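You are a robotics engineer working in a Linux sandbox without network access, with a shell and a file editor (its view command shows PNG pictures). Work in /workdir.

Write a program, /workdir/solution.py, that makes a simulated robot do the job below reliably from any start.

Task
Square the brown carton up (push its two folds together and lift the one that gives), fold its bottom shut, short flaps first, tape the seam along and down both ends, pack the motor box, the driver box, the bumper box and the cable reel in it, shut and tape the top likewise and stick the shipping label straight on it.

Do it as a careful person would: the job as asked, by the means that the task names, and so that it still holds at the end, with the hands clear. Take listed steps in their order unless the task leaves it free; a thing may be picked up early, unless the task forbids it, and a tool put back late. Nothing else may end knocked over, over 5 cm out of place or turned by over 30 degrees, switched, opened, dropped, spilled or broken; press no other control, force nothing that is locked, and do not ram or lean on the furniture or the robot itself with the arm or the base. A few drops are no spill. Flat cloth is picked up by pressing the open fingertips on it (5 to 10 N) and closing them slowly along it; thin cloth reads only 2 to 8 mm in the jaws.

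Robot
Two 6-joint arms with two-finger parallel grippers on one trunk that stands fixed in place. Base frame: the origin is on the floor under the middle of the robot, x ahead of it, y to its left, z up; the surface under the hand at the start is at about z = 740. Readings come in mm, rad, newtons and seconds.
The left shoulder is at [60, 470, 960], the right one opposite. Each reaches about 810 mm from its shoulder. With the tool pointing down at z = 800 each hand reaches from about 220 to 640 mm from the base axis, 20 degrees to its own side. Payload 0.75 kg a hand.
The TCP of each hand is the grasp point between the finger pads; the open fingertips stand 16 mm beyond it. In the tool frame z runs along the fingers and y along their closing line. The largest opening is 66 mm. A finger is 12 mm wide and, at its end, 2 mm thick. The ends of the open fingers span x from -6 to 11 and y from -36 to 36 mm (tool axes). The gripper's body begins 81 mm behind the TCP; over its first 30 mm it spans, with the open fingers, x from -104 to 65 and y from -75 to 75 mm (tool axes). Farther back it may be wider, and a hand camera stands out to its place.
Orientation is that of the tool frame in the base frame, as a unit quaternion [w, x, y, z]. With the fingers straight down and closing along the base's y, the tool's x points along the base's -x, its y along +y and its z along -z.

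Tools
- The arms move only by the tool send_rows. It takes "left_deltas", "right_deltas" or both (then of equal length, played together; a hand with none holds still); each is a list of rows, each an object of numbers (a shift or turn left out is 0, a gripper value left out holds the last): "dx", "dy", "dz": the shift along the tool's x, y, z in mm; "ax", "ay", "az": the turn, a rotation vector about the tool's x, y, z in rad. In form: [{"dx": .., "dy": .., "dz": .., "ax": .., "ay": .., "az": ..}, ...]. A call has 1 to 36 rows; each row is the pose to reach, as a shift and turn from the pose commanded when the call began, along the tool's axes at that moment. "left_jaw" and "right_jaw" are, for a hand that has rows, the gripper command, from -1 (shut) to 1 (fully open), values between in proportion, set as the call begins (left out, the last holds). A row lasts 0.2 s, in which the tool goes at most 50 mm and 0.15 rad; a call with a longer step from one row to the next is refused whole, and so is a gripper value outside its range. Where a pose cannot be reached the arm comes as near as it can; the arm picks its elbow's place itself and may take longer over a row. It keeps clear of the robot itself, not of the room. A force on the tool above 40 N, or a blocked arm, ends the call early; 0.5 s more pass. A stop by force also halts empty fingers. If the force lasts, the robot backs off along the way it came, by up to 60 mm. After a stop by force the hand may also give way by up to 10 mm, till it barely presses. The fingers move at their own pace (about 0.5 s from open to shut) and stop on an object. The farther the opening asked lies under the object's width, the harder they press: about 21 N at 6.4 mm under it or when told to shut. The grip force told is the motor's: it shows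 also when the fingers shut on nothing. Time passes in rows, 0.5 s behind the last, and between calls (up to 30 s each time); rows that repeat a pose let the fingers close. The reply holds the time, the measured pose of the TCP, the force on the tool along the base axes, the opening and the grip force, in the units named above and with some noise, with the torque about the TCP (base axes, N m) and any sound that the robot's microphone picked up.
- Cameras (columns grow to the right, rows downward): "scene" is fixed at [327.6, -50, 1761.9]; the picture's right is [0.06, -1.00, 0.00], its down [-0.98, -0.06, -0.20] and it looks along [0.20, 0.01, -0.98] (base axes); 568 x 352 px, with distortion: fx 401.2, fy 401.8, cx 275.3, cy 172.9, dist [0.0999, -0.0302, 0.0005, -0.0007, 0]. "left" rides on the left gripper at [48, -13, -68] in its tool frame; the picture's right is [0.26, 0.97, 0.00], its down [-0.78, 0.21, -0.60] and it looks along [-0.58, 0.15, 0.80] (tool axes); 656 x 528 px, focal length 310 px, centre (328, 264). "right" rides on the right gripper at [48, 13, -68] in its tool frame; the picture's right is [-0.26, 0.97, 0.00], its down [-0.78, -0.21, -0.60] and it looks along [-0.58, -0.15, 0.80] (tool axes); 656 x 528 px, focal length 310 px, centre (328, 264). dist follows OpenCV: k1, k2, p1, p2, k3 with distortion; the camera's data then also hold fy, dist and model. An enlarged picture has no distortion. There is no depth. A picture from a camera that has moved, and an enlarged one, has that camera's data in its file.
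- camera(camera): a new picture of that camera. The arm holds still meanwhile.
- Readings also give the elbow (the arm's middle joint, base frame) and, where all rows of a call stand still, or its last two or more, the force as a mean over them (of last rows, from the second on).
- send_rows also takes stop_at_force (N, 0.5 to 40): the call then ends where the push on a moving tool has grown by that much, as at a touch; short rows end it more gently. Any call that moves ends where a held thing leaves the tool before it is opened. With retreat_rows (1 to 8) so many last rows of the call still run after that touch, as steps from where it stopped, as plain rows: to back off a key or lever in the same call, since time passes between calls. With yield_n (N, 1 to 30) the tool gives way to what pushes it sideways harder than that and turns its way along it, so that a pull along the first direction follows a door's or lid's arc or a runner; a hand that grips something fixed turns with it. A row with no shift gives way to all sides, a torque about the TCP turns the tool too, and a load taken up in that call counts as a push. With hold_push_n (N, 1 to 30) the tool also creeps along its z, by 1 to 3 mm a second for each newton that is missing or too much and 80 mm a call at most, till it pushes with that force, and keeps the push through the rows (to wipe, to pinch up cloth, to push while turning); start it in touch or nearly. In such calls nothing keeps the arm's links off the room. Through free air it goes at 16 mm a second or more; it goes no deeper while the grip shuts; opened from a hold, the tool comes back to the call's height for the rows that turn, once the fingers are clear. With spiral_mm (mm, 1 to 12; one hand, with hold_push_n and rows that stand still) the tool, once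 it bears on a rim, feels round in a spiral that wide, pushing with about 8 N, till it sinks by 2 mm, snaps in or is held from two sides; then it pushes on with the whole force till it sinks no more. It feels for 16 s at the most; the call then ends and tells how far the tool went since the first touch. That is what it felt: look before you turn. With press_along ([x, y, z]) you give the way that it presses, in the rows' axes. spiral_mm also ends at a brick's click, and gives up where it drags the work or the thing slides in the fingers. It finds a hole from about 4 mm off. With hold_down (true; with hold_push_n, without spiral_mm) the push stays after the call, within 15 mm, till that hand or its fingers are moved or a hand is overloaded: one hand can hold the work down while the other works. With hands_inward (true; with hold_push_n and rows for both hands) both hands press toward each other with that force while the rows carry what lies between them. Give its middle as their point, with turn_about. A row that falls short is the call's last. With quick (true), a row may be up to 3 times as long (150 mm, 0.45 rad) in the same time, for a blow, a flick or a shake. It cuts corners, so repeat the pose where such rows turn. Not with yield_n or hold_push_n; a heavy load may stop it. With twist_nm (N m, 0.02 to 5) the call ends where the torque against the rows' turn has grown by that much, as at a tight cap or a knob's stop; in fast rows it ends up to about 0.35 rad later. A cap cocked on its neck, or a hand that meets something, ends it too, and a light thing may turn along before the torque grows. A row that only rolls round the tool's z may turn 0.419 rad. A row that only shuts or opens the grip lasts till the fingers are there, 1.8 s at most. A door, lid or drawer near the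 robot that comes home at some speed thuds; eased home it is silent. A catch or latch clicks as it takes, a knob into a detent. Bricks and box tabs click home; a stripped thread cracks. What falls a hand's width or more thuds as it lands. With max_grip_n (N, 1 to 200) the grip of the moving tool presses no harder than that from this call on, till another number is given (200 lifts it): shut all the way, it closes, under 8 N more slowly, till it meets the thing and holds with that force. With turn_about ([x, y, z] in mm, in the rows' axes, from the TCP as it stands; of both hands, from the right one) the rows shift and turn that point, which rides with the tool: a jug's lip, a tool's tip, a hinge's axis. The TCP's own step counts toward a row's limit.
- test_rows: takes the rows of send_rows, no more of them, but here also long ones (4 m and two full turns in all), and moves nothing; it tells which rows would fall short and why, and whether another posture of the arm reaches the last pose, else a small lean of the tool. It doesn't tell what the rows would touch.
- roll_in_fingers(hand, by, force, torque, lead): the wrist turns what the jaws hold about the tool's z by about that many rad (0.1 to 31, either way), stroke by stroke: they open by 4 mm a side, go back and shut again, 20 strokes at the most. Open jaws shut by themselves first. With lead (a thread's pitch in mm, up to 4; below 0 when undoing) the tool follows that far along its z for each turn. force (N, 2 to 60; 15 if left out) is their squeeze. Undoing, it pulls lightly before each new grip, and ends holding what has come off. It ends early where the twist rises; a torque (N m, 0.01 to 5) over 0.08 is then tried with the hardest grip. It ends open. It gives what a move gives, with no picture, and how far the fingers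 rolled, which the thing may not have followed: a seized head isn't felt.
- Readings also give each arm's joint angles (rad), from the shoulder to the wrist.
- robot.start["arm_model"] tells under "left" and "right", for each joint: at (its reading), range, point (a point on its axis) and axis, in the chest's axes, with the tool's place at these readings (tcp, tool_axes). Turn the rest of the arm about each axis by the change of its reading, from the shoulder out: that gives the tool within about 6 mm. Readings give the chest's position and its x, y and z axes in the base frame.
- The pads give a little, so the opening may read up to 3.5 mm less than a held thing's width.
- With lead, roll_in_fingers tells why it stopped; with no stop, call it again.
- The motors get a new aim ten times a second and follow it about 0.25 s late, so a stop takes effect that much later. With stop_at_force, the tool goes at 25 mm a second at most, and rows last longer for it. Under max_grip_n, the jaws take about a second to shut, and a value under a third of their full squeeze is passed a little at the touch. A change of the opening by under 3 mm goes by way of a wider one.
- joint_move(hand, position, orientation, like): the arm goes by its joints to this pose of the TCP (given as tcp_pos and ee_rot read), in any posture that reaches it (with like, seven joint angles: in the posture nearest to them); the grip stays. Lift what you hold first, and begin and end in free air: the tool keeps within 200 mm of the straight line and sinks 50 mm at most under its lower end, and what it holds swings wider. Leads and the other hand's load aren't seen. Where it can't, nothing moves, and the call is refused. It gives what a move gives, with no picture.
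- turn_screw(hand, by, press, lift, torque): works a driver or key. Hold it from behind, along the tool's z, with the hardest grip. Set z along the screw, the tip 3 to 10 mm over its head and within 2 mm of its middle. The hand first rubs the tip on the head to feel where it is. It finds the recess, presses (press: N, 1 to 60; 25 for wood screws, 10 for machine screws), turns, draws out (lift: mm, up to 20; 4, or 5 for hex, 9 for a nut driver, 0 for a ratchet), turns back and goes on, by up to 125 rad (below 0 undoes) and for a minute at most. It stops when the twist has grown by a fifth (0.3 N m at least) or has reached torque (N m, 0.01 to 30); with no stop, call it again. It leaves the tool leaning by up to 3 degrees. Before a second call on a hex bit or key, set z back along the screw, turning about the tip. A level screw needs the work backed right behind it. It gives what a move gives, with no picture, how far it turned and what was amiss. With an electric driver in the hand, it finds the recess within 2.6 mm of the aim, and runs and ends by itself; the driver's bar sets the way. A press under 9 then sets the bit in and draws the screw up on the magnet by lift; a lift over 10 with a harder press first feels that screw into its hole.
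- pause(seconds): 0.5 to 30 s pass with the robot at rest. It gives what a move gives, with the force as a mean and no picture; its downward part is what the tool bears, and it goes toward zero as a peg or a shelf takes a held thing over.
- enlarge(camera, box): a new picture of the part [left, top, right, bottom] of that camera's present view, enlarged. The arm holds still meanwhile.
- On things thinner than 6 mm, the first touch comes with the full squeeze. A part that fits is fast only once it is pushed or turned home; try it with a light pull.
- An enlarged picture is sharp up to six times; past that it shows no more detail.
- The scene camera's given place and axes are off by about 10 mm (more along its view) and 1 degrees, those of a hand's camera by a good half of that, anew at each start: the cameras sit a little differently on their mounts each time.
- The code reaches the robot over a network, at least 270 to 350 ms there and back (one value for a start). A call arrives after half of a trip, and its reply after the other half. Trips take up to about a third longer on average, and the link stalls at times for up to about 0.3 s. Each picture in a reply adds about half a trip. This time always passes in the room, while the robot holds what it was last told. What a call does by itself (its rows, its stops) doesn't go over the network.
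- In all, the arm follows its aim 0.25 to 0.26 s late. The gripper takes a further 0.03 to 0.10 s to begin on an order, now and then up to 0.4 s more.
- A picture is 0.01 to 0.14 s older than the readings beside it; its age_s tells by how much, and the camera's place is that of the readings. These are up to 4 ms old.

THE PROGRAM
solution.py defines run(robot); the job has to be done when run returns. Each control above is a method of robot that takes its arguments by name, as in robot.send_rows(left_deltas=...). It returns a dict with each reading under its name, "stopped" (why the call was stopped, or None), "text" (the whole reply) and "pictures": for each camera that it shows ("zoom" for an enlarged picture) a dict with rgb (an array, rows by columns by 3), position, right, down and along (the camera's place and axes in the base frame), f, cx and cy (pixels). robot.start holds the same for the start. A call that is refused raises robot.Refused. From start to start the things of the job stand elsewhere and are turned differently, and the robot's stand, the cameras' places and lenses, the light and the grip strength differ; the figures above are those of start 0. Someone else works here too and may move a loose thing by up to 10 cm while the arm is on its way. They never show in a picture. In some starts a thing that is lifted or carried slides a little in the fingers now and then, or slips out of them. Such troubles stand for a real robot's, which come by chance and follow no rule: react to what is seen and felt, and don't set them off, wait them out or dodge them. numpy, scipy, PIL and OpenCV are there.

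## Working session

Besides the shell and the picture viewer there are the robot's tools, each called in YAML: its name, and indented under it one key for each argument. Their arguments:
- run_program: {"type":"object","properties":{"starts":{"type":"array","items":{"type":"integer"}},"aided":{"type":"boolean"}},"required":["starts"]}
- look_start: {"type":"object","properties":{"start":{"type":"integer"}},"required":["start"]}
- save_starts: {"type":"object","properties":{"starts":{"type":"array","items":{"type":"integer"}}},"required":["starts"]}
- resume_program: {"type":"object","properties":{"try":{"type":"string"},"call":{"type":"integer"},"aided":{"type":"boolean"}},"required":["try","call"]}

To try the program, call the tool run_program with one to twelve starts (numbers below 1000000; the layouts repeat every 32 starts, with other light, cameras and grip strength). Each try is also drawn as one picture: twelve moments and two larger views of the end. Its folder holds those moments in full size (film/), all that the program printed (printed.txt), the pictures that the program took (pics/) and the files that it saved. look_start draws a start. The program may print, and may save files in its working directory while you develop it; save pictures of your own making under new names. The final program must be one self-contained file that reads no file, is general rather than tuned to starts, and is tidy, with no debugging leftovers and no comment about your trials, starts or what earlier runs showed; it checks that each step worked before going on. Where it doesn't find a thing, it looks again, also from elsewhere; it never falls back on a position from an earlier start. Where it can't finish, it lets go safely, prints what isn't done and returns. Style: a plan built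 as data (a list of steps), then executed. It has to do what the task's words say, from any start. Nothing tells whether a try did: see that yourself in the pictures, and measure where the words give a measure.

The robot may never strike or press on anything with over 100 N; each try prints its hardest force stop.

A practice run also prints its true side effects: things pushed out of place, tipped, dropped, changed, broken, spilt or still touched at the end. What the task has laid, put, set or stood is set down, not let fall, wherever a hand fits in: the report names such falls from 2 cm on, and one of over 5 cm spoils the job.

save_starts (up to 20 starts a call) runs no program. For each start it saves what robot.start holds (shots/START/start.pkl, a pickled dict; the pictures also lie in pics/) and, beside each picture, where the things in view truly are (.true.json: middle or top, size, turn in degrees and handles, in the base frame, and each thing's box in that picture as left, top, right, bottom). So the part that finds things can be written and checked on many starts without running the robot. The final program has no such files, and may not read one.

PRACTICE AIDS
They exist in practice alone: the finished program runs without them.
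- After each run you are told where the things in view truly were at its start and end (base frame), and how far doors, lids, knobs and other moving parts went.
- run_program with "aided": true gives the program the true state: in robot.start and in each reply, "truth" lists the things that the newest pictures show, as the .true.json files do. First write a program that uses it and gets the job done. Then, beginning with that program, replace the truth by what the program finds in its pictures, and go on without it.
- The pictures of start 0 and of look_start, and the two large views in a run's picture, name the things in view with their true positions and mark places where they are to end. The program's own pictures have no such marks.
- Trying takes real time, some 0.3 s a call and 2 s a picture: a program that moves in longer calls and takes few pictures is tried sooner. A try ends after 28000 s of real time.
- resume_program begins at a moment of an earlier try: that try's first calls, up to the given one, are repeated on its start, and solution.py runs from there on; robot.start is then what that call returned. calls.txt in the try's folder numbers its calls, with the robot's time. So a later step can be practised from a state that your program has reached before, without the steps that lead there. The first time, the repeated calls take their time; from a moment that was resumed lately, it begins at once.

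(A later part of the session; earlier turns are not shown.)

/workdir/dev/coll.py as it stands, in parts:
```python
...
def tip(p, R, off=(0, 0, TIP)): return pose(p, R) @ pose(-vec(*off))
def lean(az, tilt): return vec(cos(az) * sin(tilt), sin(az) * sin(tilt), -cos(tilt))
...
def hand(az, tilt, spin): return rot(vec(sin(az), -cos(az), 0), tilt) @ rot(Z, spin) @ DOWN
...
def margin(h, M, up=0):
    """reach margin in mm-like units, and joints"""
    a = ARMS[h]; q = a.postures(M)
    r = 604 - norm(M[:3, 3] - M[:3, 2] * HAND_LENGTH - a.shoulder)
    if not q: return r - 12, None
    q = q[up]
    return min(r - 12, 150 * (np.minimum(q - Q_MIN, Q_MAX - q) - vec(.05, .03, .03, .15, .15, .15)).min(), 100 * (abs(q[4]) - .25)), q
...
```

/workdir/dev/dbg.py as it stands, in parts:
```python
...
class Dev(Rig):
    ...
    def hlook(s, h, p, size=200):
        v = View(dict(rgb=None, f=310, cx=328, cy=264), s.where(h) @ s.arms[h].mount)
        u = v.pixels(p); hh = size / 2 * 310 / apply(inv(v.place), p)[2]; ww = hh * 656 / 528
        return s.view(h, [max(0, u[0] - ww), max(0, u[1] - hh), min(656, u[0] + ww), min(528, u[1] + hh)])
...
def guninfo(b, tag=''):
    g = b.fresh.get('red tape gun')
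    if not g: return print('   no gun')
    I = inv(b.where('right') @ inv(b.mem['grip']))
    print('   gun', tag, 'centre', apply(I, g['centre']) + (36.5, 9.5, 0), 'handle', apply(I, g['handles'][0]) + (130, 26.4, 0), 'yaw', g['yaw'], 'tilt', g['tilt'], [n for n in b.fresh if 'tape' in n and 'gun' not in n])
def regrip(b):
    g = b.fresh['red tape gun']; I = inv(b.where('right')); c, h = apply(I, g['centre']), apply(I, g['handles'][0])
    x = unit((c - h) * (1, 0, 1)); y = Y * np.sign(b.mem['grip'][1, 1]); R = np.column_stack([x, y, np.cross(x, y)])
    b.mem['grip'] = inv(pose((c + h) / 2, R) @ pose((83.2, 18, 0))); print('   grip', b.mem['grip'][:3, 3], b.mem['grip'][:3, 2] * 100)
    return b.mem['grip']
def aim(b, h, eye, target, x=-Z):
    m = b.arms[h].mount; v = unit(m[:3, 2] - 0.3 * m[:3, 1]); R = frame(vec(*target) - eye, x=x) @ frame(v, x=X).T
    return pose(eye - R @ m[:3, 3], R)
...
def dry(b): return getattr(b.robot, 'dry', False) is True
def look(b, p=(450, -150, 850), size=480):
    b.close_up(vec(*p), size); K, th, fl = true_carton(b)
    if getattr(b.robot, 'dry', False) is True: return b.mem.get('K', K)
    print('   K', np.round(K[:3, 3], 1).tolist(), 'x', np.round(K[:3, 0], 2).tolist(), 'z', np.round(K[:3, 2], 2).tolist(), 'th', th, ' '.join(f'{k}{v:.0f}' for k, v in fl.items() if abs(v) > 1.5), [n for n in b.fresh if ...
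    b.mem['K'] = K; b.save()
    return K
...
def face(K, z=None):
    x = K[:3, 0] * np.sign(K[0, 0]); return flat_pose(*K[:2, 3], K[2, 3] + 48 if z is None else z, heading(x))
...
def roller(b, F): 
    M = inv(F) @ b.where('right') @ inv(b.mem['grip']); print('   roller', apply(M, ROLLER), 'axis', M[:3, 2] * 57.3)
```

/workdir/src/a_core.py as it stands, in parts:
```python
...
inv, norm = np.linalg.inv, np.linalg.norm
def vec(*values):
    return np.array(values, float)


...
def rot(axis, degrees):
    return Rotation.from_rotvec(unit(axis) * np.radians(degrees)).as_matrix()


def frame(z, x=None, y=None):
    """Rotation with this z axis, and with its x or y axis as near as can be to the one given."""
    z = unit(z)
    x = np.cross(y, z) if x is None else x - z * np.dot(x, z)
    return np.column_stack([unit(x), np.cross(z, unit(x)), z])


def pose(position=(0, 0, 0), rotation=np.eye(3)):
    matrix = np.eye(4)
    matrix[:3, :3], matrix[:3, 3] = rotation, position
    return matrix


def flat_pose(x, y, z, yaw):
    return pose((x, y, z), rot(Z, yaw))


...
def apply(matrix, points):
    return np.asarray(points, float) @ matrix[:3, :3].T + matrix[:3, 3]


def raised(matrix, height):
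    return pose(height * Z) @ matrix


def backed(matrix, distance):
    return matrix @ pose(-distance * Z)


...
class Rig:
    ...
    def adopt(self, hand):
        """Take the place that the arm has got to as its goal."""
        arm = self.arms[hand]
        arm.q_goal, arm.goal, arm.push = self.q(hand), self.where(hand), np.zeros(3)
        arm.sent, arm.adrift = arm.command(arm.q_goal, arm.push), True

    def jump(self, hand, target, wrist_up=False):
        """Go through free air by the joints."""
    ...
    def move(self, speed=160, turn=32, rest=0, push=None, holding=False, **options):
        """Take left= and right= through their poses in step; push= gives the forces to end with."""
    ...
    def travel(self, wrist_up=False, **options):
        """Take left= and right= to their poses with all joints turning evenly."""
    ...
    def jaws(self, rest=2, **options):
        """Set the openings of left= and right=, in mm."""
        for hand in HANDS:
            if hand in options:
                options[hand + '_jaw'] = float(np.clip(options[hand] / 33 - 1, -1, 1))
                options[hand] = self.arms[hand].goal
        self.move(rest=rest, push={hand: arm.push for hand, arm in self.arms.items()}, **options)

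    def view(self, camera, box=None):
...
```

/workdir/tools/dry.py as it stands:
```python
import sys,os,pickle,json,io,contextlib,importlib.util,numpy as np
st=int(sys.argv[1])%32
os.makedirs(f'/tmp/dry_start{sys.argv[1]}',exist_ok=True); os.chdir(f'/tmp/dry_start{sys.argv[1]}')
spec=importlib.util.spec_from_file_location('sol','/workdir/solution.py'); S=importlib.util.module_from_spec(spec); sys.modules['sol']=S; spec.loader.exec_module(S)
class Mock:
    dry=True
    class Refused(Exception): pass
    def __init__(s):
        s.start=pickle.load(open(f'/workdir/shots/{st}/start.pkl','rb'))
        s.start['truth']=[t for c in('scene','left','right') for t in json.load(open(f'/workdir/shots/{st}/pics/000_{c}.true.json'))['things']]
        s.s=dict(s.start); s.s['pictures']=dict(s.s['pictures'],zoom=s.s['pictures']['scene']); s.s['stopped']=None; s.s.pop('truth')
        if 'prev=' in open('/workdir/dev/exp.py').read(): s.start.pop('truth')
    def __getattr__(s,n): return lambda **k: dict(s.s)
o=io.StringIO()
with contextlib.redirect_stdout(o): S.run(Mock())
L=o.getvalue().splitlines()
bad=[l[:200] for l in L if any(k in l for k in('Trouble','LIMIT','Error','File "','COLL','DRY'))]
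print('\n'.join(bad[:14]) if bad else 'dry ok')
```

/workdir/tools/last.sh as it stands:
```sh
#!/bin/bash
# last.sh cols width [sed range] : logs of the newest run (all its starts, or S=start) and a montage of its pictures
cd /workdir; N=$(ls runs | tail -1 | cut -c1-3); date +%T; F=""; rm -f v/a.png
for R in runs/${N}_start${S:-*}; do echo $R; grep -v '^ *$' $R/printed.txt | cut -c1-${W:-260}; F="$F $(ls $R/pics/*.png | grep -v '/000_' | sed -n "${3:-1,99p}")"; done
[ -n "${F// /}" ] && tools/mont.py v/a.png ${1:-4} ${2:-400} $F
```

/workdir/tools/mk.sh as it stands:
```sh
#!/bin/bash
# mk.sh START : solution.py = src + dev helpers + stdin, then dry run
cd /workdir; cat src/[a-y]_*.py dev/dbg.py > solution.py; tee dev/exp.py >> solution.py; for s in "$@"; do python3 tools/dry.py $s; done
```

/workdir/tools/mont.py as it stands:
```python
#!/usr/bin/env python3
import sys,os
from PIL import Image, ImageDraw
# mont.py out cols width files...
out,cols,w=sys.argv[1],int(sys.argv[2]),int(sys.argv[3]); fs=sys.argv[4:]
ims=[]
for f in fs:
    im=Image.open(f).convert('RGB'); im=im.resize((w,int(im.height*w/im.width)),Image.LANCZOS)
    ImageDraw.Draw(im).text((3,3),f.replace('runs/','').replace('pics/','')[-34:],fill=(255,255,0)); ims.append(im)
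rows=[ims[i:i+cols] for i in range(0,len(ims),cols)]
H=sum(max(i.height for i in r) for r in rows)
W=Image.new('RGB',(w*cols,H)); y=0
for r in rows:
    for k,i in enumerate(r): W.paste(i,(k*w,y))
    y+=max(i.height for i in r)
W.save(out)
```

View /workdir/v/a.png

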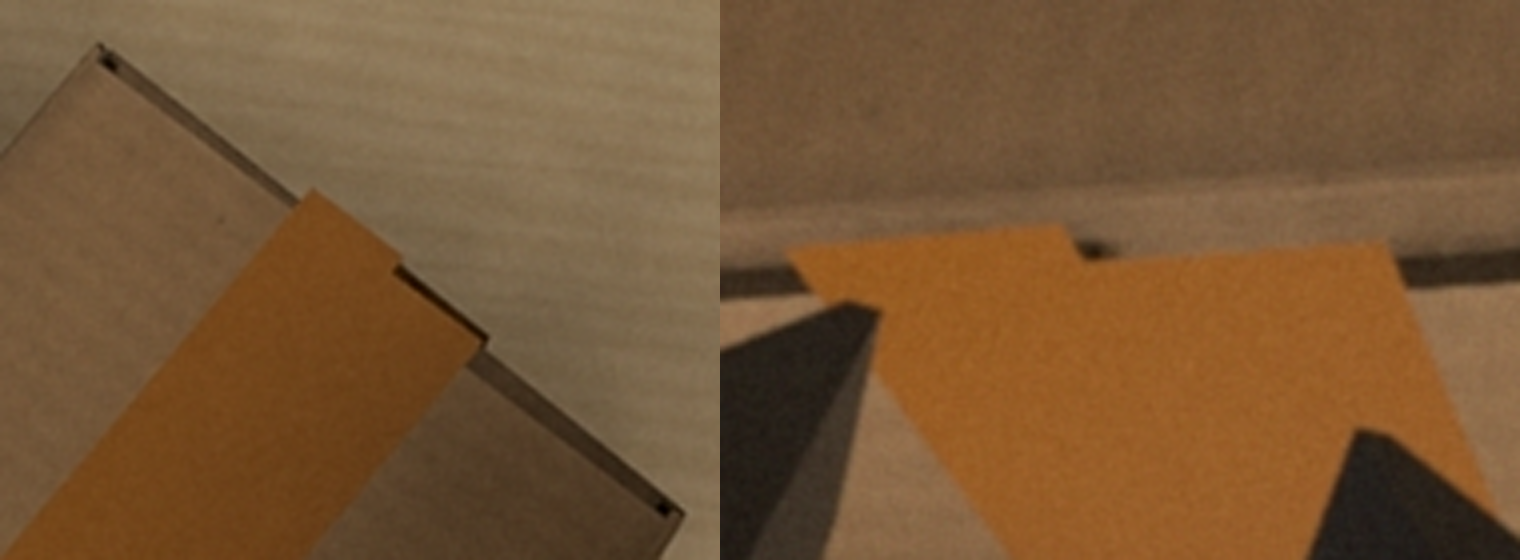

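View /workdir/runs/043_start10/film.png

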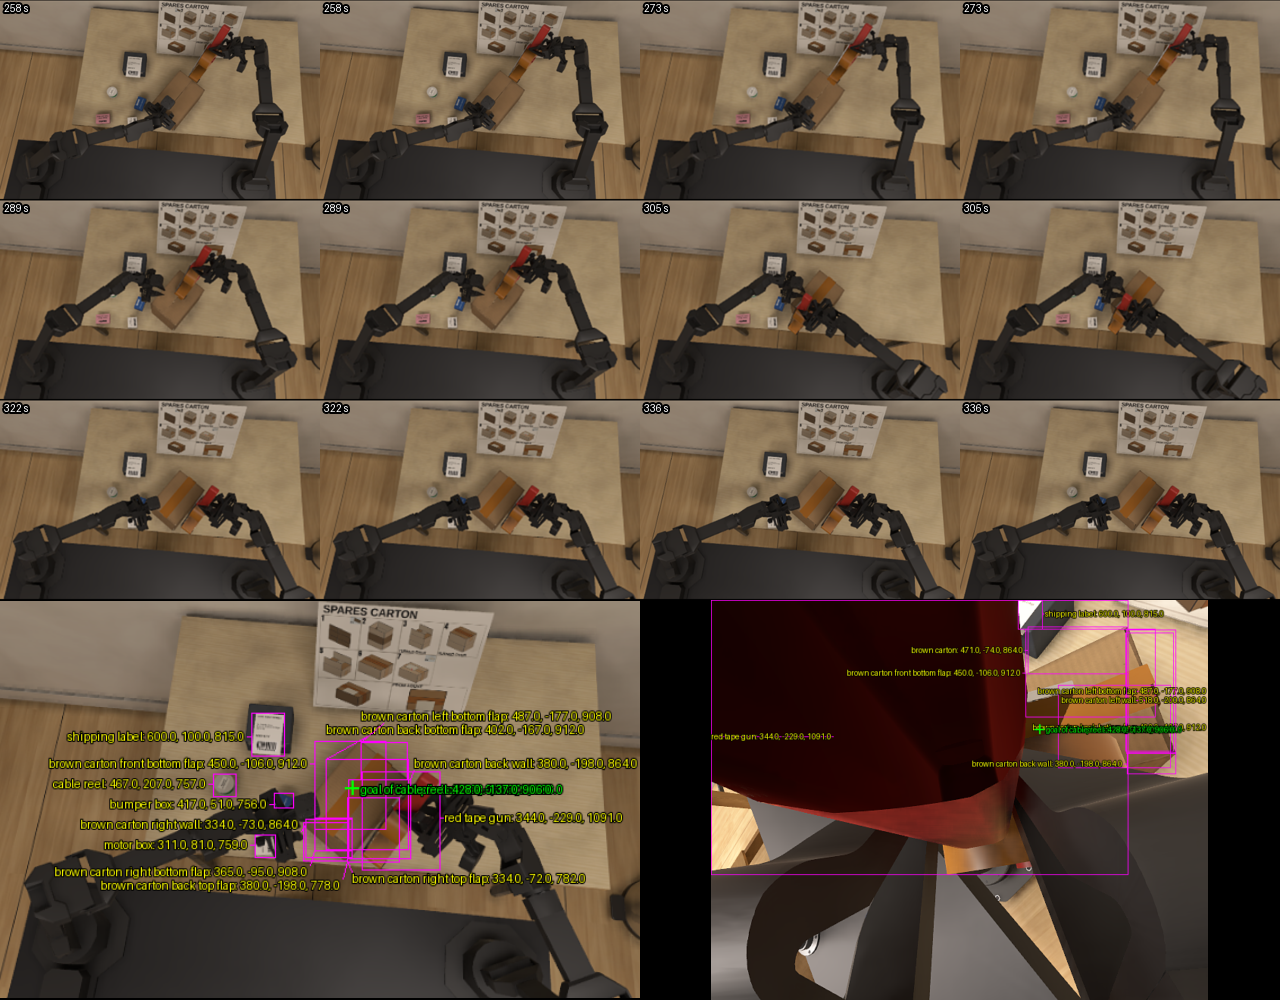

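```bash
cd /workdir
sed -n '/^def main/,$p' runs/038_start10/solution.py; grep -v '^ *$' runs/038_start10/printed.txt | tail -12 | cut -c1-150; cat dev/coll.py
```

```text
def main(robot):
    b=Dev(robot,prev=('034_start10',66)); F=face(b.mem['K'])
    def S(s,w,z): return F@tip((s*(114-w/2),18,z-4),rot(X,16)@hand(0,0,90))
    for s,w in ((-1,25),(1,20)):
        b.travel(right=S(s,60,50),right_jaw=1); b.move(right=S(s,60,-33),speed=40,push=dict(right=-4*Z))
        b.move(right=S(s,w,-33),right_jaw=w/33-1,speed=40,rest=6,push=dict(right=-3*Z),tag=f'w{w}')
        look(b); b.call('pause',seconds=6)
        b.move(right=S(s,45,-25),right_jaw=.5,speed=40); b.move(right=S(s,50,60),speed=60); F=face(look(b))
    b.move(right=S(1,50,110))
    def S(s,a,out=0): return F@tip((-40,s*(77+out-60*sin(a)+7*cos(a)),60*cos(a)+4*sin(a)),hand(-10,38,0) if s>0 else hand(125,50,125))
    b.travel(left=raised(S(1,0,20),40),right=raised(S(-1,0,20),40),left_jaw=-1,right_jaw=-1); b.move(left=S(1,0,12),right=S(-1,0,12),tag='out')
    a0=0
    for a1,t in ((25,0),(55,0),(90,4),(50,0)):
        A=np.linspace(a0,a1,6); f=7*min(1,a1/40)*(a1>a0); a0=a1
        b.move(left=[S(1,a) for a in A],right=[S(-1,a) for a in A],speed=40,push={h:F[:3,:3]@vec(0,-s*cos(a1),-sin(a1))*f for h,s in(('left',1),('right',-1))},tag=f'a{a1}')
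        if t: b.call('pause',seconds=t)
        K=look(b)
    b.move(left=raised(S(1,50),50),right=raised(S(-1,50,20),50)); F=face(K)
    L=lambda z: F@tip((-75,0,z),hand(0,38,0))
    G=flat_pose(504,-513,769,5)@pose((36.5,9.5,0))
    grip=pose((-78,-26,-2),frame(lean(0,25),y=Y)); b.mem['grip']=grip; b.mem['G']=G
    b.travel(right=raised(backed(G@grip,90),150)); b.travel(right=backed(G@grip,90),left=L(70),left_jaw=.35,right_jaw=1); b.view('left')
    b.move(left=L(30),speed=40); b.move(left=L(4),speed=20,push=dict(left=-15*Z),tag='hold'); look(b); b.view('left')
    b.move(right=G@grip,speed=60,tag='at'); b.jaws(right=0,rest=4,tag='shut')
    b.arms['right'].load=(3.0,apply(inv(grip),(0,-5,0)))
    b.move(right=raised(G@grip,60),speed=40,rest=5,tag='lift'); b.move(right=raised(G@grip,200)); b.view('right')
    if not dry(b): regrip(b)
    b.save()
[89 t=206] a55 |l p[417 -74 965] e[9.6 6.4 2.8] F[2 10 4] w0.0 |r p[377 -150 968] e[3.3 -0.7 7.6] F[-7 -8 4] w0.0
   K [427.0, -138.2, 864.0] x [0.82, -0.57, -0.0] z [0.0, 0.0, -1.0] th 87.4 lB89 bB51 rB89 fB45 
[91 t=209] a90 |l p[412 -82 931] e[13.8 9.5 2.6] F[5 -2 9] w0.0 |r p[385 -138 934] e[2.4 -0.1 8. ] F[-3 -2 5] w0.0
   K [426.0, -138.5, 864.0] x [0.82, -0.58, 0.0] z [0.0, -0.0, -1.0] th 88.3 lB90 bB86 rB90 fB90 
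[94 t=217] a50 |l p[410 -78 971] e[0.4 -0.7 4.3] F[0 -1 -2] w0.0 |r p[372 -151 974] e[0.7 1.8 10.6] F[6 3 -1] w0.0
   K [424.5, -139.0, 864.0] x [0.82, -0.57, -0.0] z [-0.0, -0.0, -1.0] th 88.5 lB89 bB49 bT2 rB88 fB52 
[101 t=230] hold |l p[356 -88 929] e[0.8 2.9 0.5] F[4 -6 18] w43.7
   K [425.8, -137.1, 864.0] x [0.82, -0.57, 0.0] z [0.0, 0.0, -1.0] th 88.2 lB90 bB90 rB90 fB90 
[104 t=233] at |r p[471 -529 770] e[6.7 4.3 2.8] F[-4 1 2] w65.5
[105 t=236] shut |r p[473 -529 770] e[8.6 4.4 3. ] F[-3 1 4] w21.8
[106 t=239] lift |r p[471 -528 832] e[7.3 5.5 5.4] F[0 1 -8] w21.8
   grip [-70.  -25.9   0.4] [ 63.9   0.  -77. ]
# offline clearance tools; exec after src
import itertools
exec(open('/workdir/src/a_core.py').read())
np.set_printoptions(precision=1, suppress=True, linewidth=200)
def tip(p, R, off=(0, 0, TIP)): return pose(p, R) @ pose(-vec(*off))
def lean(az, tilt): return vec(cos(az) * sin(tilt), sin(az) * sin(tilt), -cos(tilt))
DOWN = frame(-Z, y=Y)
def hand(az, tilt, spin): return rot(vec(sin(az), -cos(az), 0), tilt) @ rot(Z, spin) @ DOWN
def block(x, y, z, M=np.eye(4)):
    lo, hi = np.array([x, y, z], float).T
    return M @ pose((lo + hi) / 2), np.abs(hi - lo) / 2
def hand_blocks(h, w):
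    s = 1 if h == 'left' else -1
    B = [block((-20, 20), (-76, 76), (-96, -70)), block((40, 65), (-13 * s - 14, -13 * s + 14), (-92, -68)), block((20, 50), (-13 * s - 6, -13 * s + 6), (-105, -80)),
         block((-115, -45), (-26, 26), (-135, -90)), block((-60, -20), (-15, 15), (-150, -110)), block((-24, 24), (-32, 32), (-220, -96))]
    for k in (1, -1):
        for d in (25, 40, 55, 70, 86): B.append(block((-min(30, 5 + .4 * d), min(30, 7 + .38 * d)), (k * w / 2, k * (w / 2 + min(32, 2 + .445 * d))), (16 - d - 2, 16 - d + 2)))
    return B
def surface(B, step=12):
    P = []
    for M, h in B:
        g = np.array(list(itertools.product(*[np.linspace(-1, 1, max(2, int(2 * v / step) + 2)) for v in h])))
        P.append(apply(M, g[(np.abs(g) == 1).sum(1) >= 2] * h))
    return np.vstack(P)
def sdf(P, B):
    o = 1e9
    for M, h in B:
        d = np.abs((P - M[:3, 3]) @ M[:3, :3]) - h
        o = min(o, (norm(np.maximum(d, 0), axis=1) + np.minimum(d.max(1), 0)).min())
    return o
def carton_blocks(F, short=0, long=(0, 0), depth=172):
    """F: frame on the middle of the closed top face (z=0 at long flap hinge)"""
    B = [block((-114, 114), (s * 75, s * 79), (-depth, 0), F) for s in (1, -1)] + [block((s * 110, s * 114), (-79, 79), (-depth, -4), F) for s in (1, -1)]
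    for s, a in zip((1, -1), long): B.append(block((-107, 107), (-2, 2), (0, 76), F @ pose((0, s * 77, 0), rot(X, s * a))))
    if short is not None:
        for s in (1, -1): B.append(block((-2, 2), (-72, 72), (0, 76), F @ pose((s * 112, 0, -4), rot(Y, -s * short))))
    return B
ROOM = [block((-200, 205), (-800, 800), (0, 863)), block((0, 1000), (-800, 800), (700, 740))]
ARMS = {h: Arm(h) for h in HANDS}
def margin(h, M, up=0):
    """reach margin in mm-like units, and joints"""
    a = ARMS[h]; q = a.postures(M)
    r = 604 - norm(M[:3, 3] - M[:3, 2] * HAND_LENGTH - a.shoulder)
    if not q: return r - 12, None
    q = q[up]
    return min(r - 12, 150 * (np.minimum(q - Q_MIN, Q_MAX - q) - vec(.05, .03, .03, .15, .15, .15)).min(), 100 * (abs(q[4]) - .25)), q
def score(h, items, w, P=None, up=0):
    P = surface(hand_blocks(h, w)) if P is None else P
    m = min(margin(h, M, up)[0] for M, B in items)
    if m < -15: return m, m, 0
    c = min(sdf(apply(M, P), B + ROOM) for M, B in items)
    return min(m + 8, c), m, c
def search(h, make, w=0, azs=range(-180, 180, 15), tilts=range(0, 66, 5), spins=range(-180, 180, 15), n=6):
    P = surface(hand_blocks(h, w))
    R = sorted(((score(h, make(hand(*k)), w, P), k) for k in itertools.product(azs, tilts, spins)), reverse=True)
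    for s, k in R[:n]: print(h, k, np.round(s))
def apart(ML, MR, wl=0, wr=0):
    return min(sdf(apply(inv(B) @ A, surface(hand_blocks(a, wa))), hand_blocks(b, wb)) for a, A, wa, b, B, wb in (('left', ML, wl, 'right', MR, wr), ('right', MR, wr, 'left', ML, wl)))
def trace(h, poses, tag=''):
    for up in (0, 1):
        r = [margin(h, M, up) for M in poses]
        if any(q is None for m, q in r): print(tag, 'unreachable', [int(m) for m, q in r if q is None][:9]); return
        Q = np.array([q for m, q in r]); jump = np.abs(np.diff(Q, axis=0)).max()
        if jump < 3: print(tag, 'up', up, 'margin', int(min(m for m, q in r)), 'step %.2f' % jump, 'q3', Q[[0, -1], 3], 'q4', Q[[0, -1], 4], 'min|q4| %.2f' % np.abs(Q[:, 4]).min(), 'q5', Q[[0, -1], 5])
def climb(f, x0, step, n=400, seed=0):
    g = np.random.default_rng(seed); x = vec(*x0); best = f(x)
    for i in range(n):
        y = x + g.normal(size=len(x)) * step * (g.random(len(x)) < .4) * (1 - .85 * i / n); v = f(y)
        if v[0] > best[0]: x, best = y, v
    print(np.round(x).astype(int).tolist(), np.round(best[0], 1), np.round(best[1]).astype(int).tolist()); return x
def soft(v, k=4): return -k * np.log(np.exp(-np.clip(v, -200, 200) / k).sum()), v
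```

```bash
cd /workdir && cat > /tmp/t.py <<'E'
exec(open('/workdir/dev/coll.py').read())
ROLLER = vec(105, -61, 0)
def gunpose(F, grip, x, z, a=0, y=0): return F @ pose((x, y, z), rot(Y, a) @ np.column_stack([-Z, X, -Y])) @ pose(-ROLLER) @ grip
grip=pose((-72,-26,-2),frame(lean(0,42),y=-Y))
print('margins: farwall a=25,38 | top | nearwall a=-45,-55,-65 | left hold, hop')
for c in ((385,-140),(420,-140),(460,-140),(500,-140),(420,-190),(460,-190),(460,-100)):
  for hd in (-25,-40,-55,-70):
    o=[]
    for z in (912,838):
        F=flat_pose(*c,z,hd); m=lambda *a: margin('right',gunpose(F,grip,*a))[0]
        o.append([m(140,-45,25),m(140,-45,38),min(m(x,14,a) for x,a in ((126,25),(100,15),(50,0),(0,-10),(-60,-20),(-110,-35))),m(-140,-45,-45),m(-140,-45,-55),m(-140,-45,-65),
         margin('left',F@tip((-75,0,4),hand(0,38,0)))[0],margin('left',F@tip((-30,56,2),hand(-50,47,-50)))[0]])
    print(c,hd,np.min(o,0).astype(int))
F=flat_pose(425,-137,912,-35)
for k in ((126,-45,30),(126,14,20),(50,14,0),(-50,14,-15),(-110,14,-35),(-126,-45,-55)): print(k,np.round(margin('right',gunpose(F,grip,*k))[1],2).tolist())
E
python3 /tmp/t.py; grep -n "" runs/038_start10/calls.txt | sed -n 94,110p | tr '\n' ' '
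```

```text
margins: farwall a=25,38 | top | nearwall a=-45,-55,-65 | left hold, hop
(385, -140) -25 [ 22 -12  11  67  84  99  37   6]
(385, -140) -40 [75 69 13 86 89 66 33 37]
(385, -140) -55 [52 73 13 49 27  7 14 20]
(385, -140) -70 [ 31  57   7 -25 -52 -75  15 -33]
(420, -140) -25 [-10 -46 -19  59  77  93  28  14]
(420, -140) -40 [64 35 14 79 90 68 33 42]
(420, -140) -55 [54 75 15 47 27  8 17 -4]
(420, -140) -70 [ 31  56   0 -31 -56 -79  21 -58]
(460, -140) -25 [-48 -85 -55  51  70  85  14  23]
(460, -140) -40 [26 -3 14 72 87 69 35 15]
(460, -140) -55 [ 57  77  18  42  23   6  22 -33]
(460, -140) -70 [ 32  55  -9 -39 -63 -85  30 -88]
(500, -140) -25 [ -87 -124  -93   42   61   77   -1   24]
(500, -140) -40 [-11 -42 -21  65  80  68  24 -14]
(500, -140) -55 [ 62  48  23  35  17   2  30 -64]
(500, -140) -70 [  34   55  -22  -49  -73  -93   22 -119]
(420, -190) -25 [ -6 -44 -15  60  79  95 -18  20]
(420, -190) -40 [63 32 13 77 92 86 14  6]
(420, -190) -55 [ 64  84  17  94  71  47  31 -38]
(420, -190) -70 [ 43  65  16  16  -8 -29  30 -92]
(460, -190) -25 [-45 -84 -52  50  69  87 -30  14]
(460, -190) -40 [ 26  -6  15  69  85  87   0 -19]
(460, -190) -55 [ 66  79  18  90  69  46  13 -66]
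(460, -190) -70 [  43   65   15    7  -15  -36    8 -121]
(460, -100) -25 [-54 -89 -61  52  69  85  48  21]
(460, -100) -40 [23 -3 11 75 73 51 24 41]
(460, -100) -55 [ 51  70  19   4 -15 -32  13  -8]
(460, -100) -70 [  24   47  -45  -76 -102 -124   24  -64]
(126, -45, 30) [0.06, 0.7, 0.98, 0.96, 1.3, -0.85]
(126, 14, 20) [0.12, 0.53, 0.99, 0.83, 1.27, -0.79]
(50, 14, 0) [0.44, 0.09, 1.53, 0.53, 0.82, -0.75]
(-50, 14, -15) [0.93, -0.08, 1.74, -0.25, 0.63, -0.01]
(-110, 14, -35) [1.38, 0.05, 1.71, -0.98, 0.91, 0.59]
(-126, -45, -55) [1.6, 0.35, 1.74, -1.34, 1.14, 0.89]
94:94 217.3 s send_rows 95:95 217.6 s enlarge 96:96 219.1 s send_rows 97:97 223.1 s send_rows 98:98 225.3 s send_rows 99:99 225.6 s camera 100:100 227.5 s send_rows 101:101 229.7 s send_rows 102:102 230.0 s enlarge 103:103 230.4 s camera 104:104 233.2 s send_rows 105:105 235.6 s send_rows 106:106 239.1 s send_rows 107:107 240.9 s send_rows 108:108 241.2 s camera 
```

```bash
cd /workdir && tools/mk.sh 10 <<'E'
def main(robot):
    b=Dev(robot,prev=('038_start10',103)); F=face(b.mem['K']); G=b.mem['G']
    V=lambda x,z: F[:3,:3]@vec(x,0,z); L=b.arms['left'].goal
    grip=pose((-76,-26,-2),frame(lean(0,25),y=-Y)); b.mem['grip']=grip
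    b.move(right=raised(b.arms['right'].goal,120)); b.arms['right'].adrift=True
    b.travel(right=raised(backed(G@grip,90),120)); print(b.arms['right'].q_goal)
    b.move(right=backed(G@grip,90)); b.view('right')
    b.move(right=G@grip,speed=60,tag='at'); b.jaws(right=0,rest=4,tag='shut')
    b.arms['right'].load=(3.0,apply(inv(grip),(0,-5,0)))
    b.move(right=raised(G@grip,70),speed=40,rest=3,tag='lift'); b.move(right=raised(G@grip,260)); b.view('right')
    if not dry(b): grip=regrip(b)
    else: grip=pose((-72,-26,-2),frame(lean(0,42),y=-Y))
    gun=lambda *a: gunpose(F,grip,*a)
    b.travel(right=gun(150,60,20,-100),tag='turned'); b.view('right')
    if not dry(b): grip=regrip(b)
    b.arms['right'].contact=apply(inv(grip),ROLLER); b.arms['right'].load=(3.0,apply(inv(grip),(0,-5,0)))
    b.move(right=[gun(150,0,30),gun(136,-42,32)],speed=60); roller(b,F)
    P=dict(right=V(-6,0),left=V(4,-15))
    b.move(right=gun(126,-42,35),left=L,speed=15,push=P,rest=3,tag='wall'); roller(b,F); b.view('right'); guninfo(b)
    b.move(right=gun(126,-6,33),left=L,speed=20,push=P); roller(b,F)
    b.move(right=[gun(124,24,28),gun(108,22,22)],left=L,speed=30,push=dict(left=V(0,-15))); roller(b,F)
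    b.move(right=gun(105,14,20),speed=20,push=dict(right=V(-1,-8)),tag='land'); roller(b,F)
    b.move(right=gun(20,14,0),speed=40,push=dict(right=V(-1,-8)),tag='roll'); roller(b,F); b.view('right'); guninfo(b)
    H=F@tip((-30,56,2),hand(-60,47,-60))
    b.move(left=[raised(L,25),raised(H,25)],left_jaw=-.4,speed=80)
    b.move(left=H,speed=30,push=dict(left=V(0,-12)),tag='hop')
    b.move(right=[gun(-50,14,-15),gun(-100,14,-25)],speed=40,push=dict(right=V(1,-7)),tag='roll'); roller(b,F)
    b.move(right=[gun(-108,22,-35),gun(-134,16,-48),gun(-134,-10,-55)],speed=30); roller(b,F)
    P=dict(right=V(6,0),left=V(-3,-12))
    b.move(right=gun(-126,-10,-58),left=H,speed=15,push=P,rest=3,tag='near'); roller(b,F)
    b.move(right=gun(-126,-45,-58),left=H,speed=20,push=P,tag='down'); roller(b,F); b.view('right'); guninfo(b); look(b,size=400)
    b.move(right=gun(-134,-48,-55),left=H,speed=20,push=dict(left=V(0,-12))); roller(b,F)
    for k in ((-136,-52,-40),(-140,-56,-30),(-150,-56,-22),(-165,-56,-15),(-180,-50,-15),(-195,-45,-15),(-205,-20,-15),(-205,40,-15)):
        b.move(right=gun(*k),speed=30); roller(b,F)
        if 'snap' in (b.reading.get('heard') or ''): break
    b.move(right=[gun(-185,0,-20),gun(-185,50,-15),gun(-100,70,0,-150)],speed=80)
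    b.move(left=raised(H,60),speed=60)
    b.travel(left=aim(b,'left',apply(F,(-260,70,90)),apply(F,(-114,0,10)))); b.hlook('left',apply(F,(-114,0,-20)),160); look(b,size=300)
E
```

```text
dry ok
```

resume_program:
  try: "038_start10"
  call: 103
  aided: true

```text
start 10: the program ran to its end; ended at 263 s after 13 calls; force stops 0; side effects: spares carton back bottom is still touched; spares carton front bottom is still touched; spares gun is still touched; picture: runs/044_start10/film.png
truly, at the start (base frame, mm): brown carton middle [470.0, -125.0, 742.0], turned -90.0 degrees; motor box middle [311.0, 81.0, 759.0], turned -171.0 degrees; brown carton inside top [428.0, -125.0, 818.0], turned -90.0 degrees; driver box middle [320.0, 238.0, 751.0], turned 98.0 degrees; bumper box middle [414.0, 36.0, 756.0], turned -30.0 degrees; cable reel middle [467.0, 207.0, 757.0], turned -19.0 degrees; shipping label middle [600.0, 100.0, 815.0], turned -90.0 degrees; brown carton left bottom flap middle [388.0, -90.0, 748.0], turned to 0.0 degrees (shut 90.0, open 0.0); brown carton front bottom flap middle [384.0, -125.0, 742.0], turned to 0.0 degrees (shut 90.0, open 0.0); brown carton back bottom flap middle [384.0, -275.0, 751.0], turned to 0.0 degrees (shut 90.0, open 0.0); brown carton left wall middle [470.0, -90.0, 748.0], turned to 2.0 degrees (shut 90.0, open 0.0); brown carton back wall middle [470.0, -275.0, 751.0], turned to 178.0 degrees (shut 90.0, open 0.0); label feeder middle [626.0, 100.0, 777.0], turned -90.0 degrees; brown carton left top flap middle [552.0, -90.0, 748.0], turned to 0.0 degrees (shut 90.0, open 0.0); brown carton front top flap middle [556.0, -125.0, 742.0], turned to 0.0 degrees (shut 90.0, open 0.0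); brown carton back top flap middle [556.0, -275.0, 751.0], turned to 0.0 degrees (shut 90.0, open 0.0)
truly, at the end (base frame, mm): brown carton middle [471.0, -75.0, 864.0], turned 145.0 degrees; motor box middle [311.0, 81.0, 759.0], turned -171.0 degrees; brown carton inside top [427.0, -138.0, 906.0], turned 145.0 degrees; driver box middle [320.0, 238.0, 751.0], turned 98.0 degrees; bumper box middle [417.0, 51.0, 756.0], turned -15.0 degrees; cable reel middle [467.0, 207.0, 757.0], turned -19.0 degrees; shipping label middle [600.0, 100.0, 815.0], turned -90.0 degrees; brown carton right bottom flap middle [364.0, -96.0, 908.0], turned to 90.1 degrees (shut 90.0, open 0.0); red tape gun middle [572.0, -360.0, 1088.0], turned 142.0 degrees; brown carton right wall middle [334.0, -74.0, 864.0], turned to 88.2 degrees (shut 90.0, open 0.0); brown carton back bottom flap middle [402.0, -168.0, 912.0], turned to 90.3 degrees (shut 90.0, open 0.0); brown carton front bottom flap middle [449.0, -107.0, 912.0], turned to 90.2 degrees (shut 90.0, open 0.0); brown carton back wall middle [380.0, -199.0, 864.0], turned to 91.8 degrees (shut 90.0, open 0.0); brown carton left bottom flap middle [487.0, -178.0, 908.0], turned to 90.2 degrees (shut 90.0, open 0.0); brown carton back top flap middle [380.0, -199.0, 778.0], turned to 0.7 degrees (shut 90.0, open 0.0); brown carton left wall middle [517.0, -201.0, 864.0], turned to 88.2 degrees (shut 90.0, open 0.0)
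truly, parts that move: brown carton left bottom flap turns from 90 (shut) to 0 (open) degrees: 0 at the start, 0 to 146.7 on the way, 90.2 at the end; brown carton front bottom flap turns from 90 (shut) to 0 (open) degrees: 0 at the start, 0 to 90.2 on the way, 90.2 at the end; brown carton back bottom flap turns from 90 (shut) to 0 (open) degrees: 0 at the start, -0.4 to 90.3 on the way, 90.3 at the end; brown carton left wall turns from 90 (shut) to 0 (open) degrees: 2 at the start, 2 to 88.5 on the way, 88.2 at the end; brown carton back wall turns from 90 (shut) to 0 (open) degrees: 178 at the start, 91.5 to 178 on the way, 91.8 at the end; brown carton left top flap turns from 90 (shut) to 0 (open) degrees: 0 at the start, 0 to 0 on the way, 0 at the end; brown carton front top flap turns from 90 (shut) to 0 (open) degrees: 0 at the start, -0.1 to 1.1 on the way, 1.1 at the end; brown carton back top flap turns from 90 (shut) to 0 (open) degrees: 0 at the start, 0 to 2 on the way, 0.7 at the end
```

```bash
cd /workdir && tools/last.sh 4 400 2,99p
```

```text
17:19:08
runs/044_start10
[-0.3 -0.1  2.1  0.2  0.7  2.7]
[109 t=244] at |r p[467 -533 768] e[0.7 -0.5 1. ] F[-4 0 4] w65.5
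[110 t=246] shut |r p[467 -533 768] e[1.3 -0.1 0.7] F[-4 1 2] w21.8
[111 t=250] lift |r p[469 -533 838] e[3.1 -0.1 0.7] F[0 -1 -8] w21.8
   grip [-75.2 -27.   -6.3] [ 77.5  -0.  -63.1]
[115 t=262] turned |r p[573 -353 1129] e[0.7 -0.7 -1. ] F[-12 0 -9] w21.8
   grip [-74.2 -25.7  -6.7] [ 78.8  -0.  -61.6]
[116 t=262] STOP None |r p[573 -353 1129] e[-49.6 -43.7 50.1] F[-12 0 -9] w21.8
, line 436, in run
    try: main(robot)
  File "solution.py", line 502, in main
    b.move(right=[gun(150,0,30),gun(136,-42,32)],speed=60); roller(b,F)
  File "solution.py", line 407, in move
    try: Rig.move(s, **k)
  File "solution.py", line 288, in move
    wanted = arm.command(arm.solve(arm.goal, arm.q_goal), arm.push)
  File "solution.py", line 427, in solve
    q = _solve(self, target, near, wrist_up)
  File "solution.py", line 170, in solve
    raise Trouble(f'the {self.name} arm cannot reach {np.round(target[:3, 3])}')
<run_path>.Trouble: the right arm cannot reach [ 623. -310. 1079.]
```

View /workdir/v/a.png

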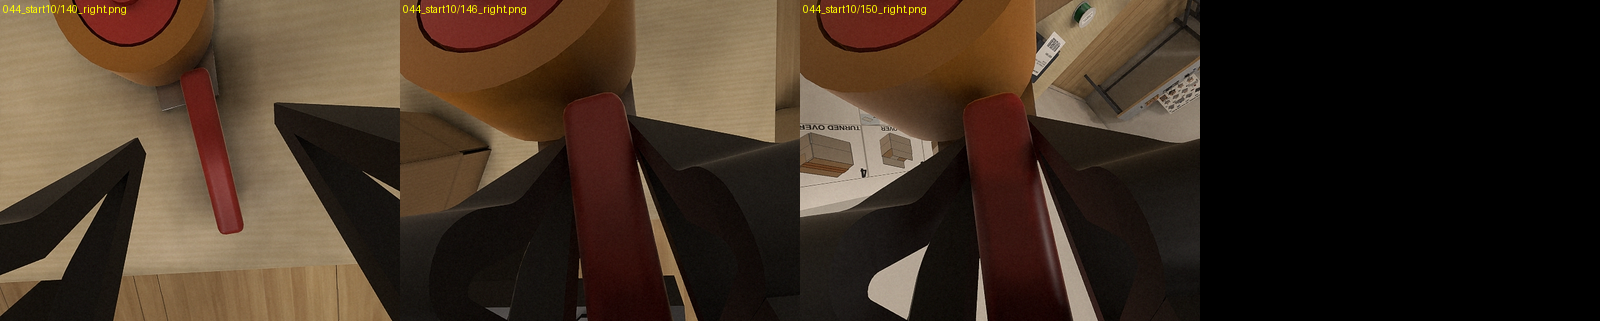

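```bash
cd /workdir && python3 - <<'E' > /tmp/e.py
s=open('dev/exp.py').read()
i=s.index("    b.arms['right'].contact"); body=s[i:]
body=body.replace("[gun(150,0,30),gun(136,-42,32)]","[gun(142,0,16),gun(136,-42,20)]").replace("gun(126,-42,35)","gun(126,-42,24)").replace("gun(126,-6,33)","gun(126,-6,20)").replace("[gun(124,24,28),gun(108,22,22)]","[gun(124,24,15),gun(108,22,12)]").replace("gun(105,14,20)","gun(105,14,10)").replace("gun(20,14,0)","gun(20,14,-5)")
print("""def main(robot):
    b=Dev(robot,prev=('044_start10',116)); F=face(b.mem['K']); G=b.mem['G']; grip=b.mem['grip']
    V=lambda x,z: F[:3,:3]@vec(x,0,z); L=b.arms['left'].goal
    gun=lambda *a: gunpose(F,grip,*a)
    b.adopt('right'); b.jump('right',gun(150,50,15,-90))
"""+body)
E
tools/mk.sh 10 < /tmp/e.py
```

```text
dry ok
```

resume_program:
  try: "044_start10"
  call: 116
  aided: true

```text
start 10: the program ran to its end; ended at 332 s after 32 calls; force stops 0; side effects: spares gun is still touched; picture: runs/045_start10/film.png
truly, at the start (base frame, mm): brown carton middle [470.0, -125.0, 742.0], turned -90.0 degrees; motor box middle [311.0, 81.0, 759.0], turned -171.0 degrees; brown carton inside top [428.0, -125.0, 818.0], turned -90.0 degrees; driver box middle [320.0, 238.0, 751.0], turned 98.0 degrees; bumper box middle [414.0, 36.0, 756.0], turned -30.0 degrees; cable reel middle [467.0, 207.0, 757.0], turned -19.0 degrees; shipping label middle [600.0, 100.0, 815.0], turned -90.0 degrees; brown carton left bottom flap middle [388.0, -90.0, 748.0], turned to 0.0 degrees (shut 90.0, open 0.0); brown carton front bottom flap middle [384.0, -125.0, 742.0], turned to 0.0 degrees (shut 90.0, open 0.0); brown carton back bottom flap middle [384.0, -275.0, 751.0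], turned to 0.0 degrees (shut 90.0, open 0.0); brown carton left wall middle [470.0, -90.0, 748.0], turned to 2.0 degrees (shut 90.0, open 0.0); brown carton back wall middle [470.0, -275.0, 751.0], turned to 178.0 degrees (shut 90.0, open 0.0); label feeder middle [626.0, 100.0, 777.0], turned -90.0 degrees; brown carton left top flap middle [552.0, -90.0, 748.0], turned to 0.0 degrees (shut 90.0, open 0.0); brown carton front top flap middle [556.0, -125.0, 742.0], turned to 0.0 degrees (shut 90.0, open 0.0); brown carton back top flap middle [556.0, -275.0, 751.0], turned to 0.0 degrees (shut 90.0, open 0.0)
truly, at the end (base frame, mm): brown carton middle [366.0, -8.0, 864.0], turned 135.0 degrees; brown carton inside top [312.0, -63.0, 906.0], turned 135.0 degrees; driver box middle [320.0, 238.0, 751.0], turned 98.0 degrees; bumper box middle [417.0, 51.0, 756.0], turned -15.0 degrees; cable reel middle [467.0, 207.0, 757.0], turned -19.0 degrees; shipping label middle [600.0, 100.0, 815.0], turned -90.0 degrees; red tape gun middle [292.0, -245.0, 1124.0], turned -128.0 degrees; brown carton right bottom flap middle [257.0, -10.0, 908.0], turned to 90.0 degrees (shut 90.0, open 0.0); brown carton front bottom flap middle [339.0, -35.0, 912.0], turned to 90.3 degrees (shut 90.0, open 0.0); brown carton back bottom flap middle [280.0, -86.0, 912.0], turned to 90.3 degrees (shut 90.0, open 0.0); brown carton right wall middle [230.0, 18.0, 864.0], turned to 87.8 degrees (shut 90.0, open 0.0); brown carton left bottom flap middle [363.0, -112.0, 908.0], turned to 90.0 degrees (shut 90.0, open 0.0); brown carton back wall middle [253.0, -113.0, 864.0], turned to 92.2 degrees (shut 90.0, open 0.0); brown carton left wall middle [389.0, -140.0, 864.0], turned to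 87.8 degrees (shut 90.0, open 0.0); brown carton right top flap middle [231.0, 18.0, 782.0], turned to 1.0 degrees (shut 90.0, open 0.0); brown carton back top flap middle [254.0, -113.0, 778.0], turned to 1.2 degrees (shut 90.0, open 0.0)
truly, parts that move: brown carton left bottom flap turns from 90 (shut) to 0 (open) degrees: 0 at the start, 0 to 91.1 on the way, 90 at the end; brown carton front bottom flap turns from 90 (shut) to 0 (open) degrees: 0 at the start, 0 to 90.4 on the way, 90.3 at the end; brown carton back bottom flap turns from 90 (shut) to 0 (open) degrees: 0 at the start, 0 to 90.4 on the way, 90.3 at the end; brown carton left wall turns from 90 (shut) to 0 (open) degrees: 2 at the start, 2 to 88.7 on the way, 87.8 at the end; brown carton back wall turns from 90 (shut) to 0 (open) degrees: 178 at the start, 91.3 to 178 on the way, 92.2 at the end; brown carton left top flap turns from 90 (shut) to 0 (open) degrees: 0 at the start, 0 to 0 on the way, 0 at the end; brown carton front top flap turns from 90 (shut) to 0 (open) degrees: 0 at the start, 0 to 0 on the way, 0 at the end; brown carton back top flap turns from 90 (shut) to 0 (open) degrees: 0 at the start, 0 to 7.5 on the way, 1.2 at the end
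```

```bash
cd /workdir && tools/last.sh 4 400 2,99p
```

```text
17:29:21
runs/045_start10
   roller [133.8  -0.1 -45.5] axis [  0.2 -57.3  -0. ]
   HEARD 119 rip heard: rip
[119 t=269] wall |l p[355 -88 930] e[-0.3 2.6 1.1] F[-3 2 20] w43.7 |r p[615 -260 1017] e[-5.2 2.7 -1.9] F[-2 -4 -4] w22.1
   roller [115.5  -3.5 -40.3] axis [ -0.5 -57.3   1.5]
   gun  centre [-1.5  2.4 -0.3] handle [-0.3 -3.5  0.6] yaw 147.0 tilt 89 []
   HEARD 121 rip, rip heard: rip, rip
   roller [113.1  -3.2  -4.9] axis [ -0.9 -57.3   1.8]
   roller [109.1  -0.1  20.7] axis [  0.1 -57.3   0.1]
   HEARD 123 rip heard: rip
[123 t=278] land |r p[577 -240 1085] e[6.4 -11.4 -10.9] F[12 -1 1] w21.8
   roller [121.1 -10.5   1.8] axis [  0.4 -57.3   1.4]
   HEARD 124 rip heard: rip
[124 t=282] roll |r p[489 -188 1091] e[26.7 -33.9 -16.1] F[18 -3 -2] w27.4
   roller [ 74.  -21.9  -2.4] axis [ -1.8 -57.2   2.9]
   gun  centre [-2.  11.   0.1] handle [ 3.4 -8.3 -2.5] yaw -56.0 tilt 77 []
[127 t=287] hop |l p[435 -60 928] e[1.2 2.6 3.4] F[4 -1 15] w20.2
   HEARD 128 rip, rip heard: rip, rip
[128 t=293] roll |r p[316 -54 1101] e[5. -4.7 -2.8] F[-1 -5 -3] w24.1
   roller [-90.6  -3.9  12. ] axis [ -0.2 -57.3   0.9]
   HEARD 129 rip, rip heard: rip, rip
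   roller [-128.1    3.5    6. ] axis [  1.2 -57.3  -0.2]
   HEARD 130 rip heard: rip
[130 t=301] near |l p[433 -60 928] e[-0.7 2.3 2.9] F[4 -2 14] w19.6 |r p[231 7 1033] e[14.9 -8.8 6.1] F[0 2 3] w23.0
   roller [-101.3   -5.3    5.1] axis [ -1.5 -57.3   1.5]
   HEARD 131 rip heard: rip
[131 t=304] down |l p[433 -60 928] e[-0.7 2.3 2.9] F[3 -3 14] w19.3 |r p[234 10 1013] e[17.9 -6.2 21.1] F[-1 4 12] w24.4
   roller [-93.4   3.   -6.4] axis [  0.3 -57.3   1.4]
   gun  centre [6.5 7.3 8.4] handle [ 9.  -4.7 -0.3] yaw -42.0 tilt 81 []
   K [309.0, -61.8, 864.0] x [0.71, -0.71, 0.0] z [0.0, -0.0, -1.0] th 87.8 lB90 bB90 rB90 fB90 
   roller [-108.2    8.9   -8.5] axis [  0.8 -57.3  -0.9]
   HEARD 135 rip heard: rip
   roller [-119.8   15.6   -7.2] axis [  2.8 -57.2  -2.9]
   HEARD 136 rip heard: rip
   roller [-125.6   23.4   -5.8] axis [  3.5 -57.   -4.6]
   roller [-128.7   26.8   -3. ] axis [  3.4 -56.9  -5.6]
   roller [-133.    29.1    0.5] axis [  3.3 -56.8  -6.4]
   roller [-149.6   30.4    0.4] axis [  2.7 -56.9  -6. ]
   roller [-167.    29.6    1. ] axis [  2.6 -56.9  -5.8]
   roller [-193.8   16.8    2.6] axis [  1.3 -57.2  -3.2]
   HEARD 142 snap heard: snap
   roller [-209.3    0.4   39.5] axis [  0.6 -57.3  -0.1]
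   K [309.6, -60.7, 864.0] x [0.71, -0.71, -0.0] z [-0.0, 0.0, -1.0] th 87.8 lB90 bB90 rB90 fB90 
```

View /workdir/v/a.png

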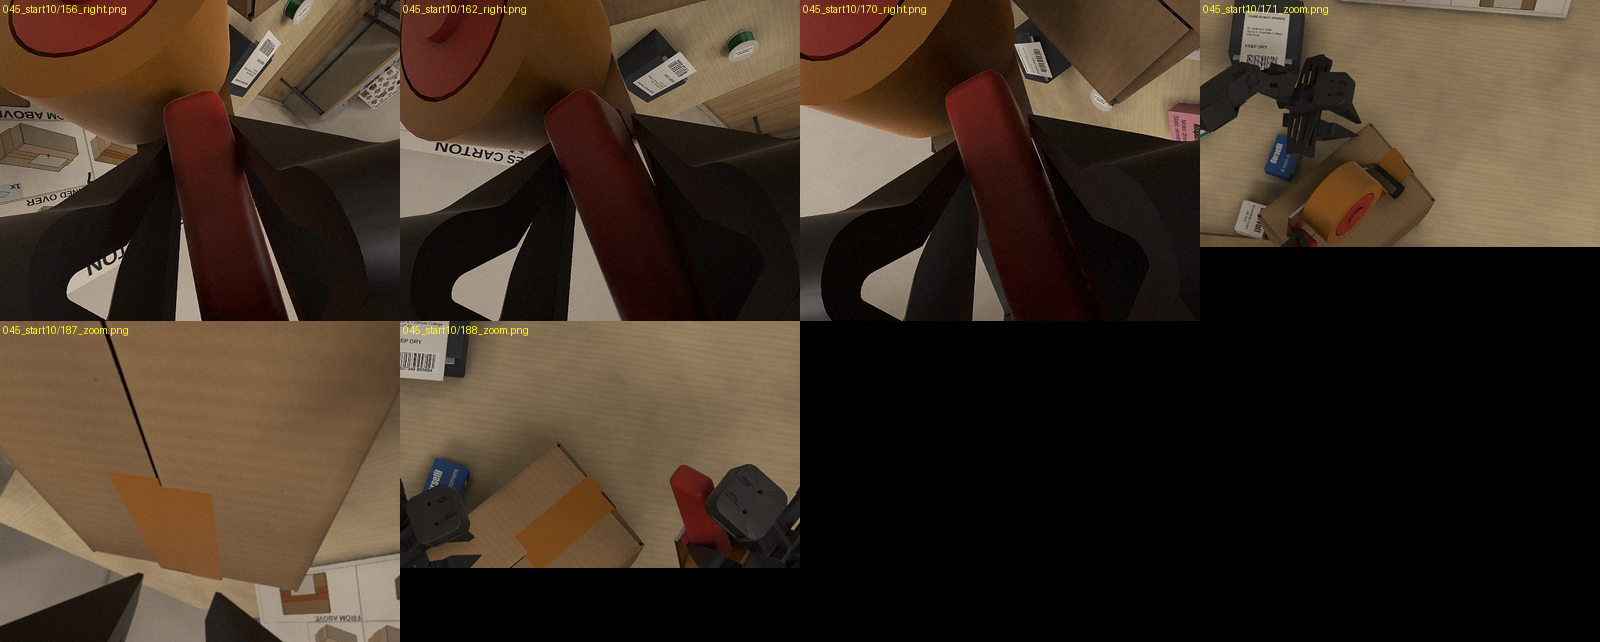

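```bash
cd /workdir
sed -e 's/gun(108,22,12)/gun(90,22,12)/; s/gun(105,14,10)/gun(90,14,12)/' dev/exp.py > /tmp/e.py; tools/mk.sh 10 < /tmp/e.py
```

```text
dry ok
```

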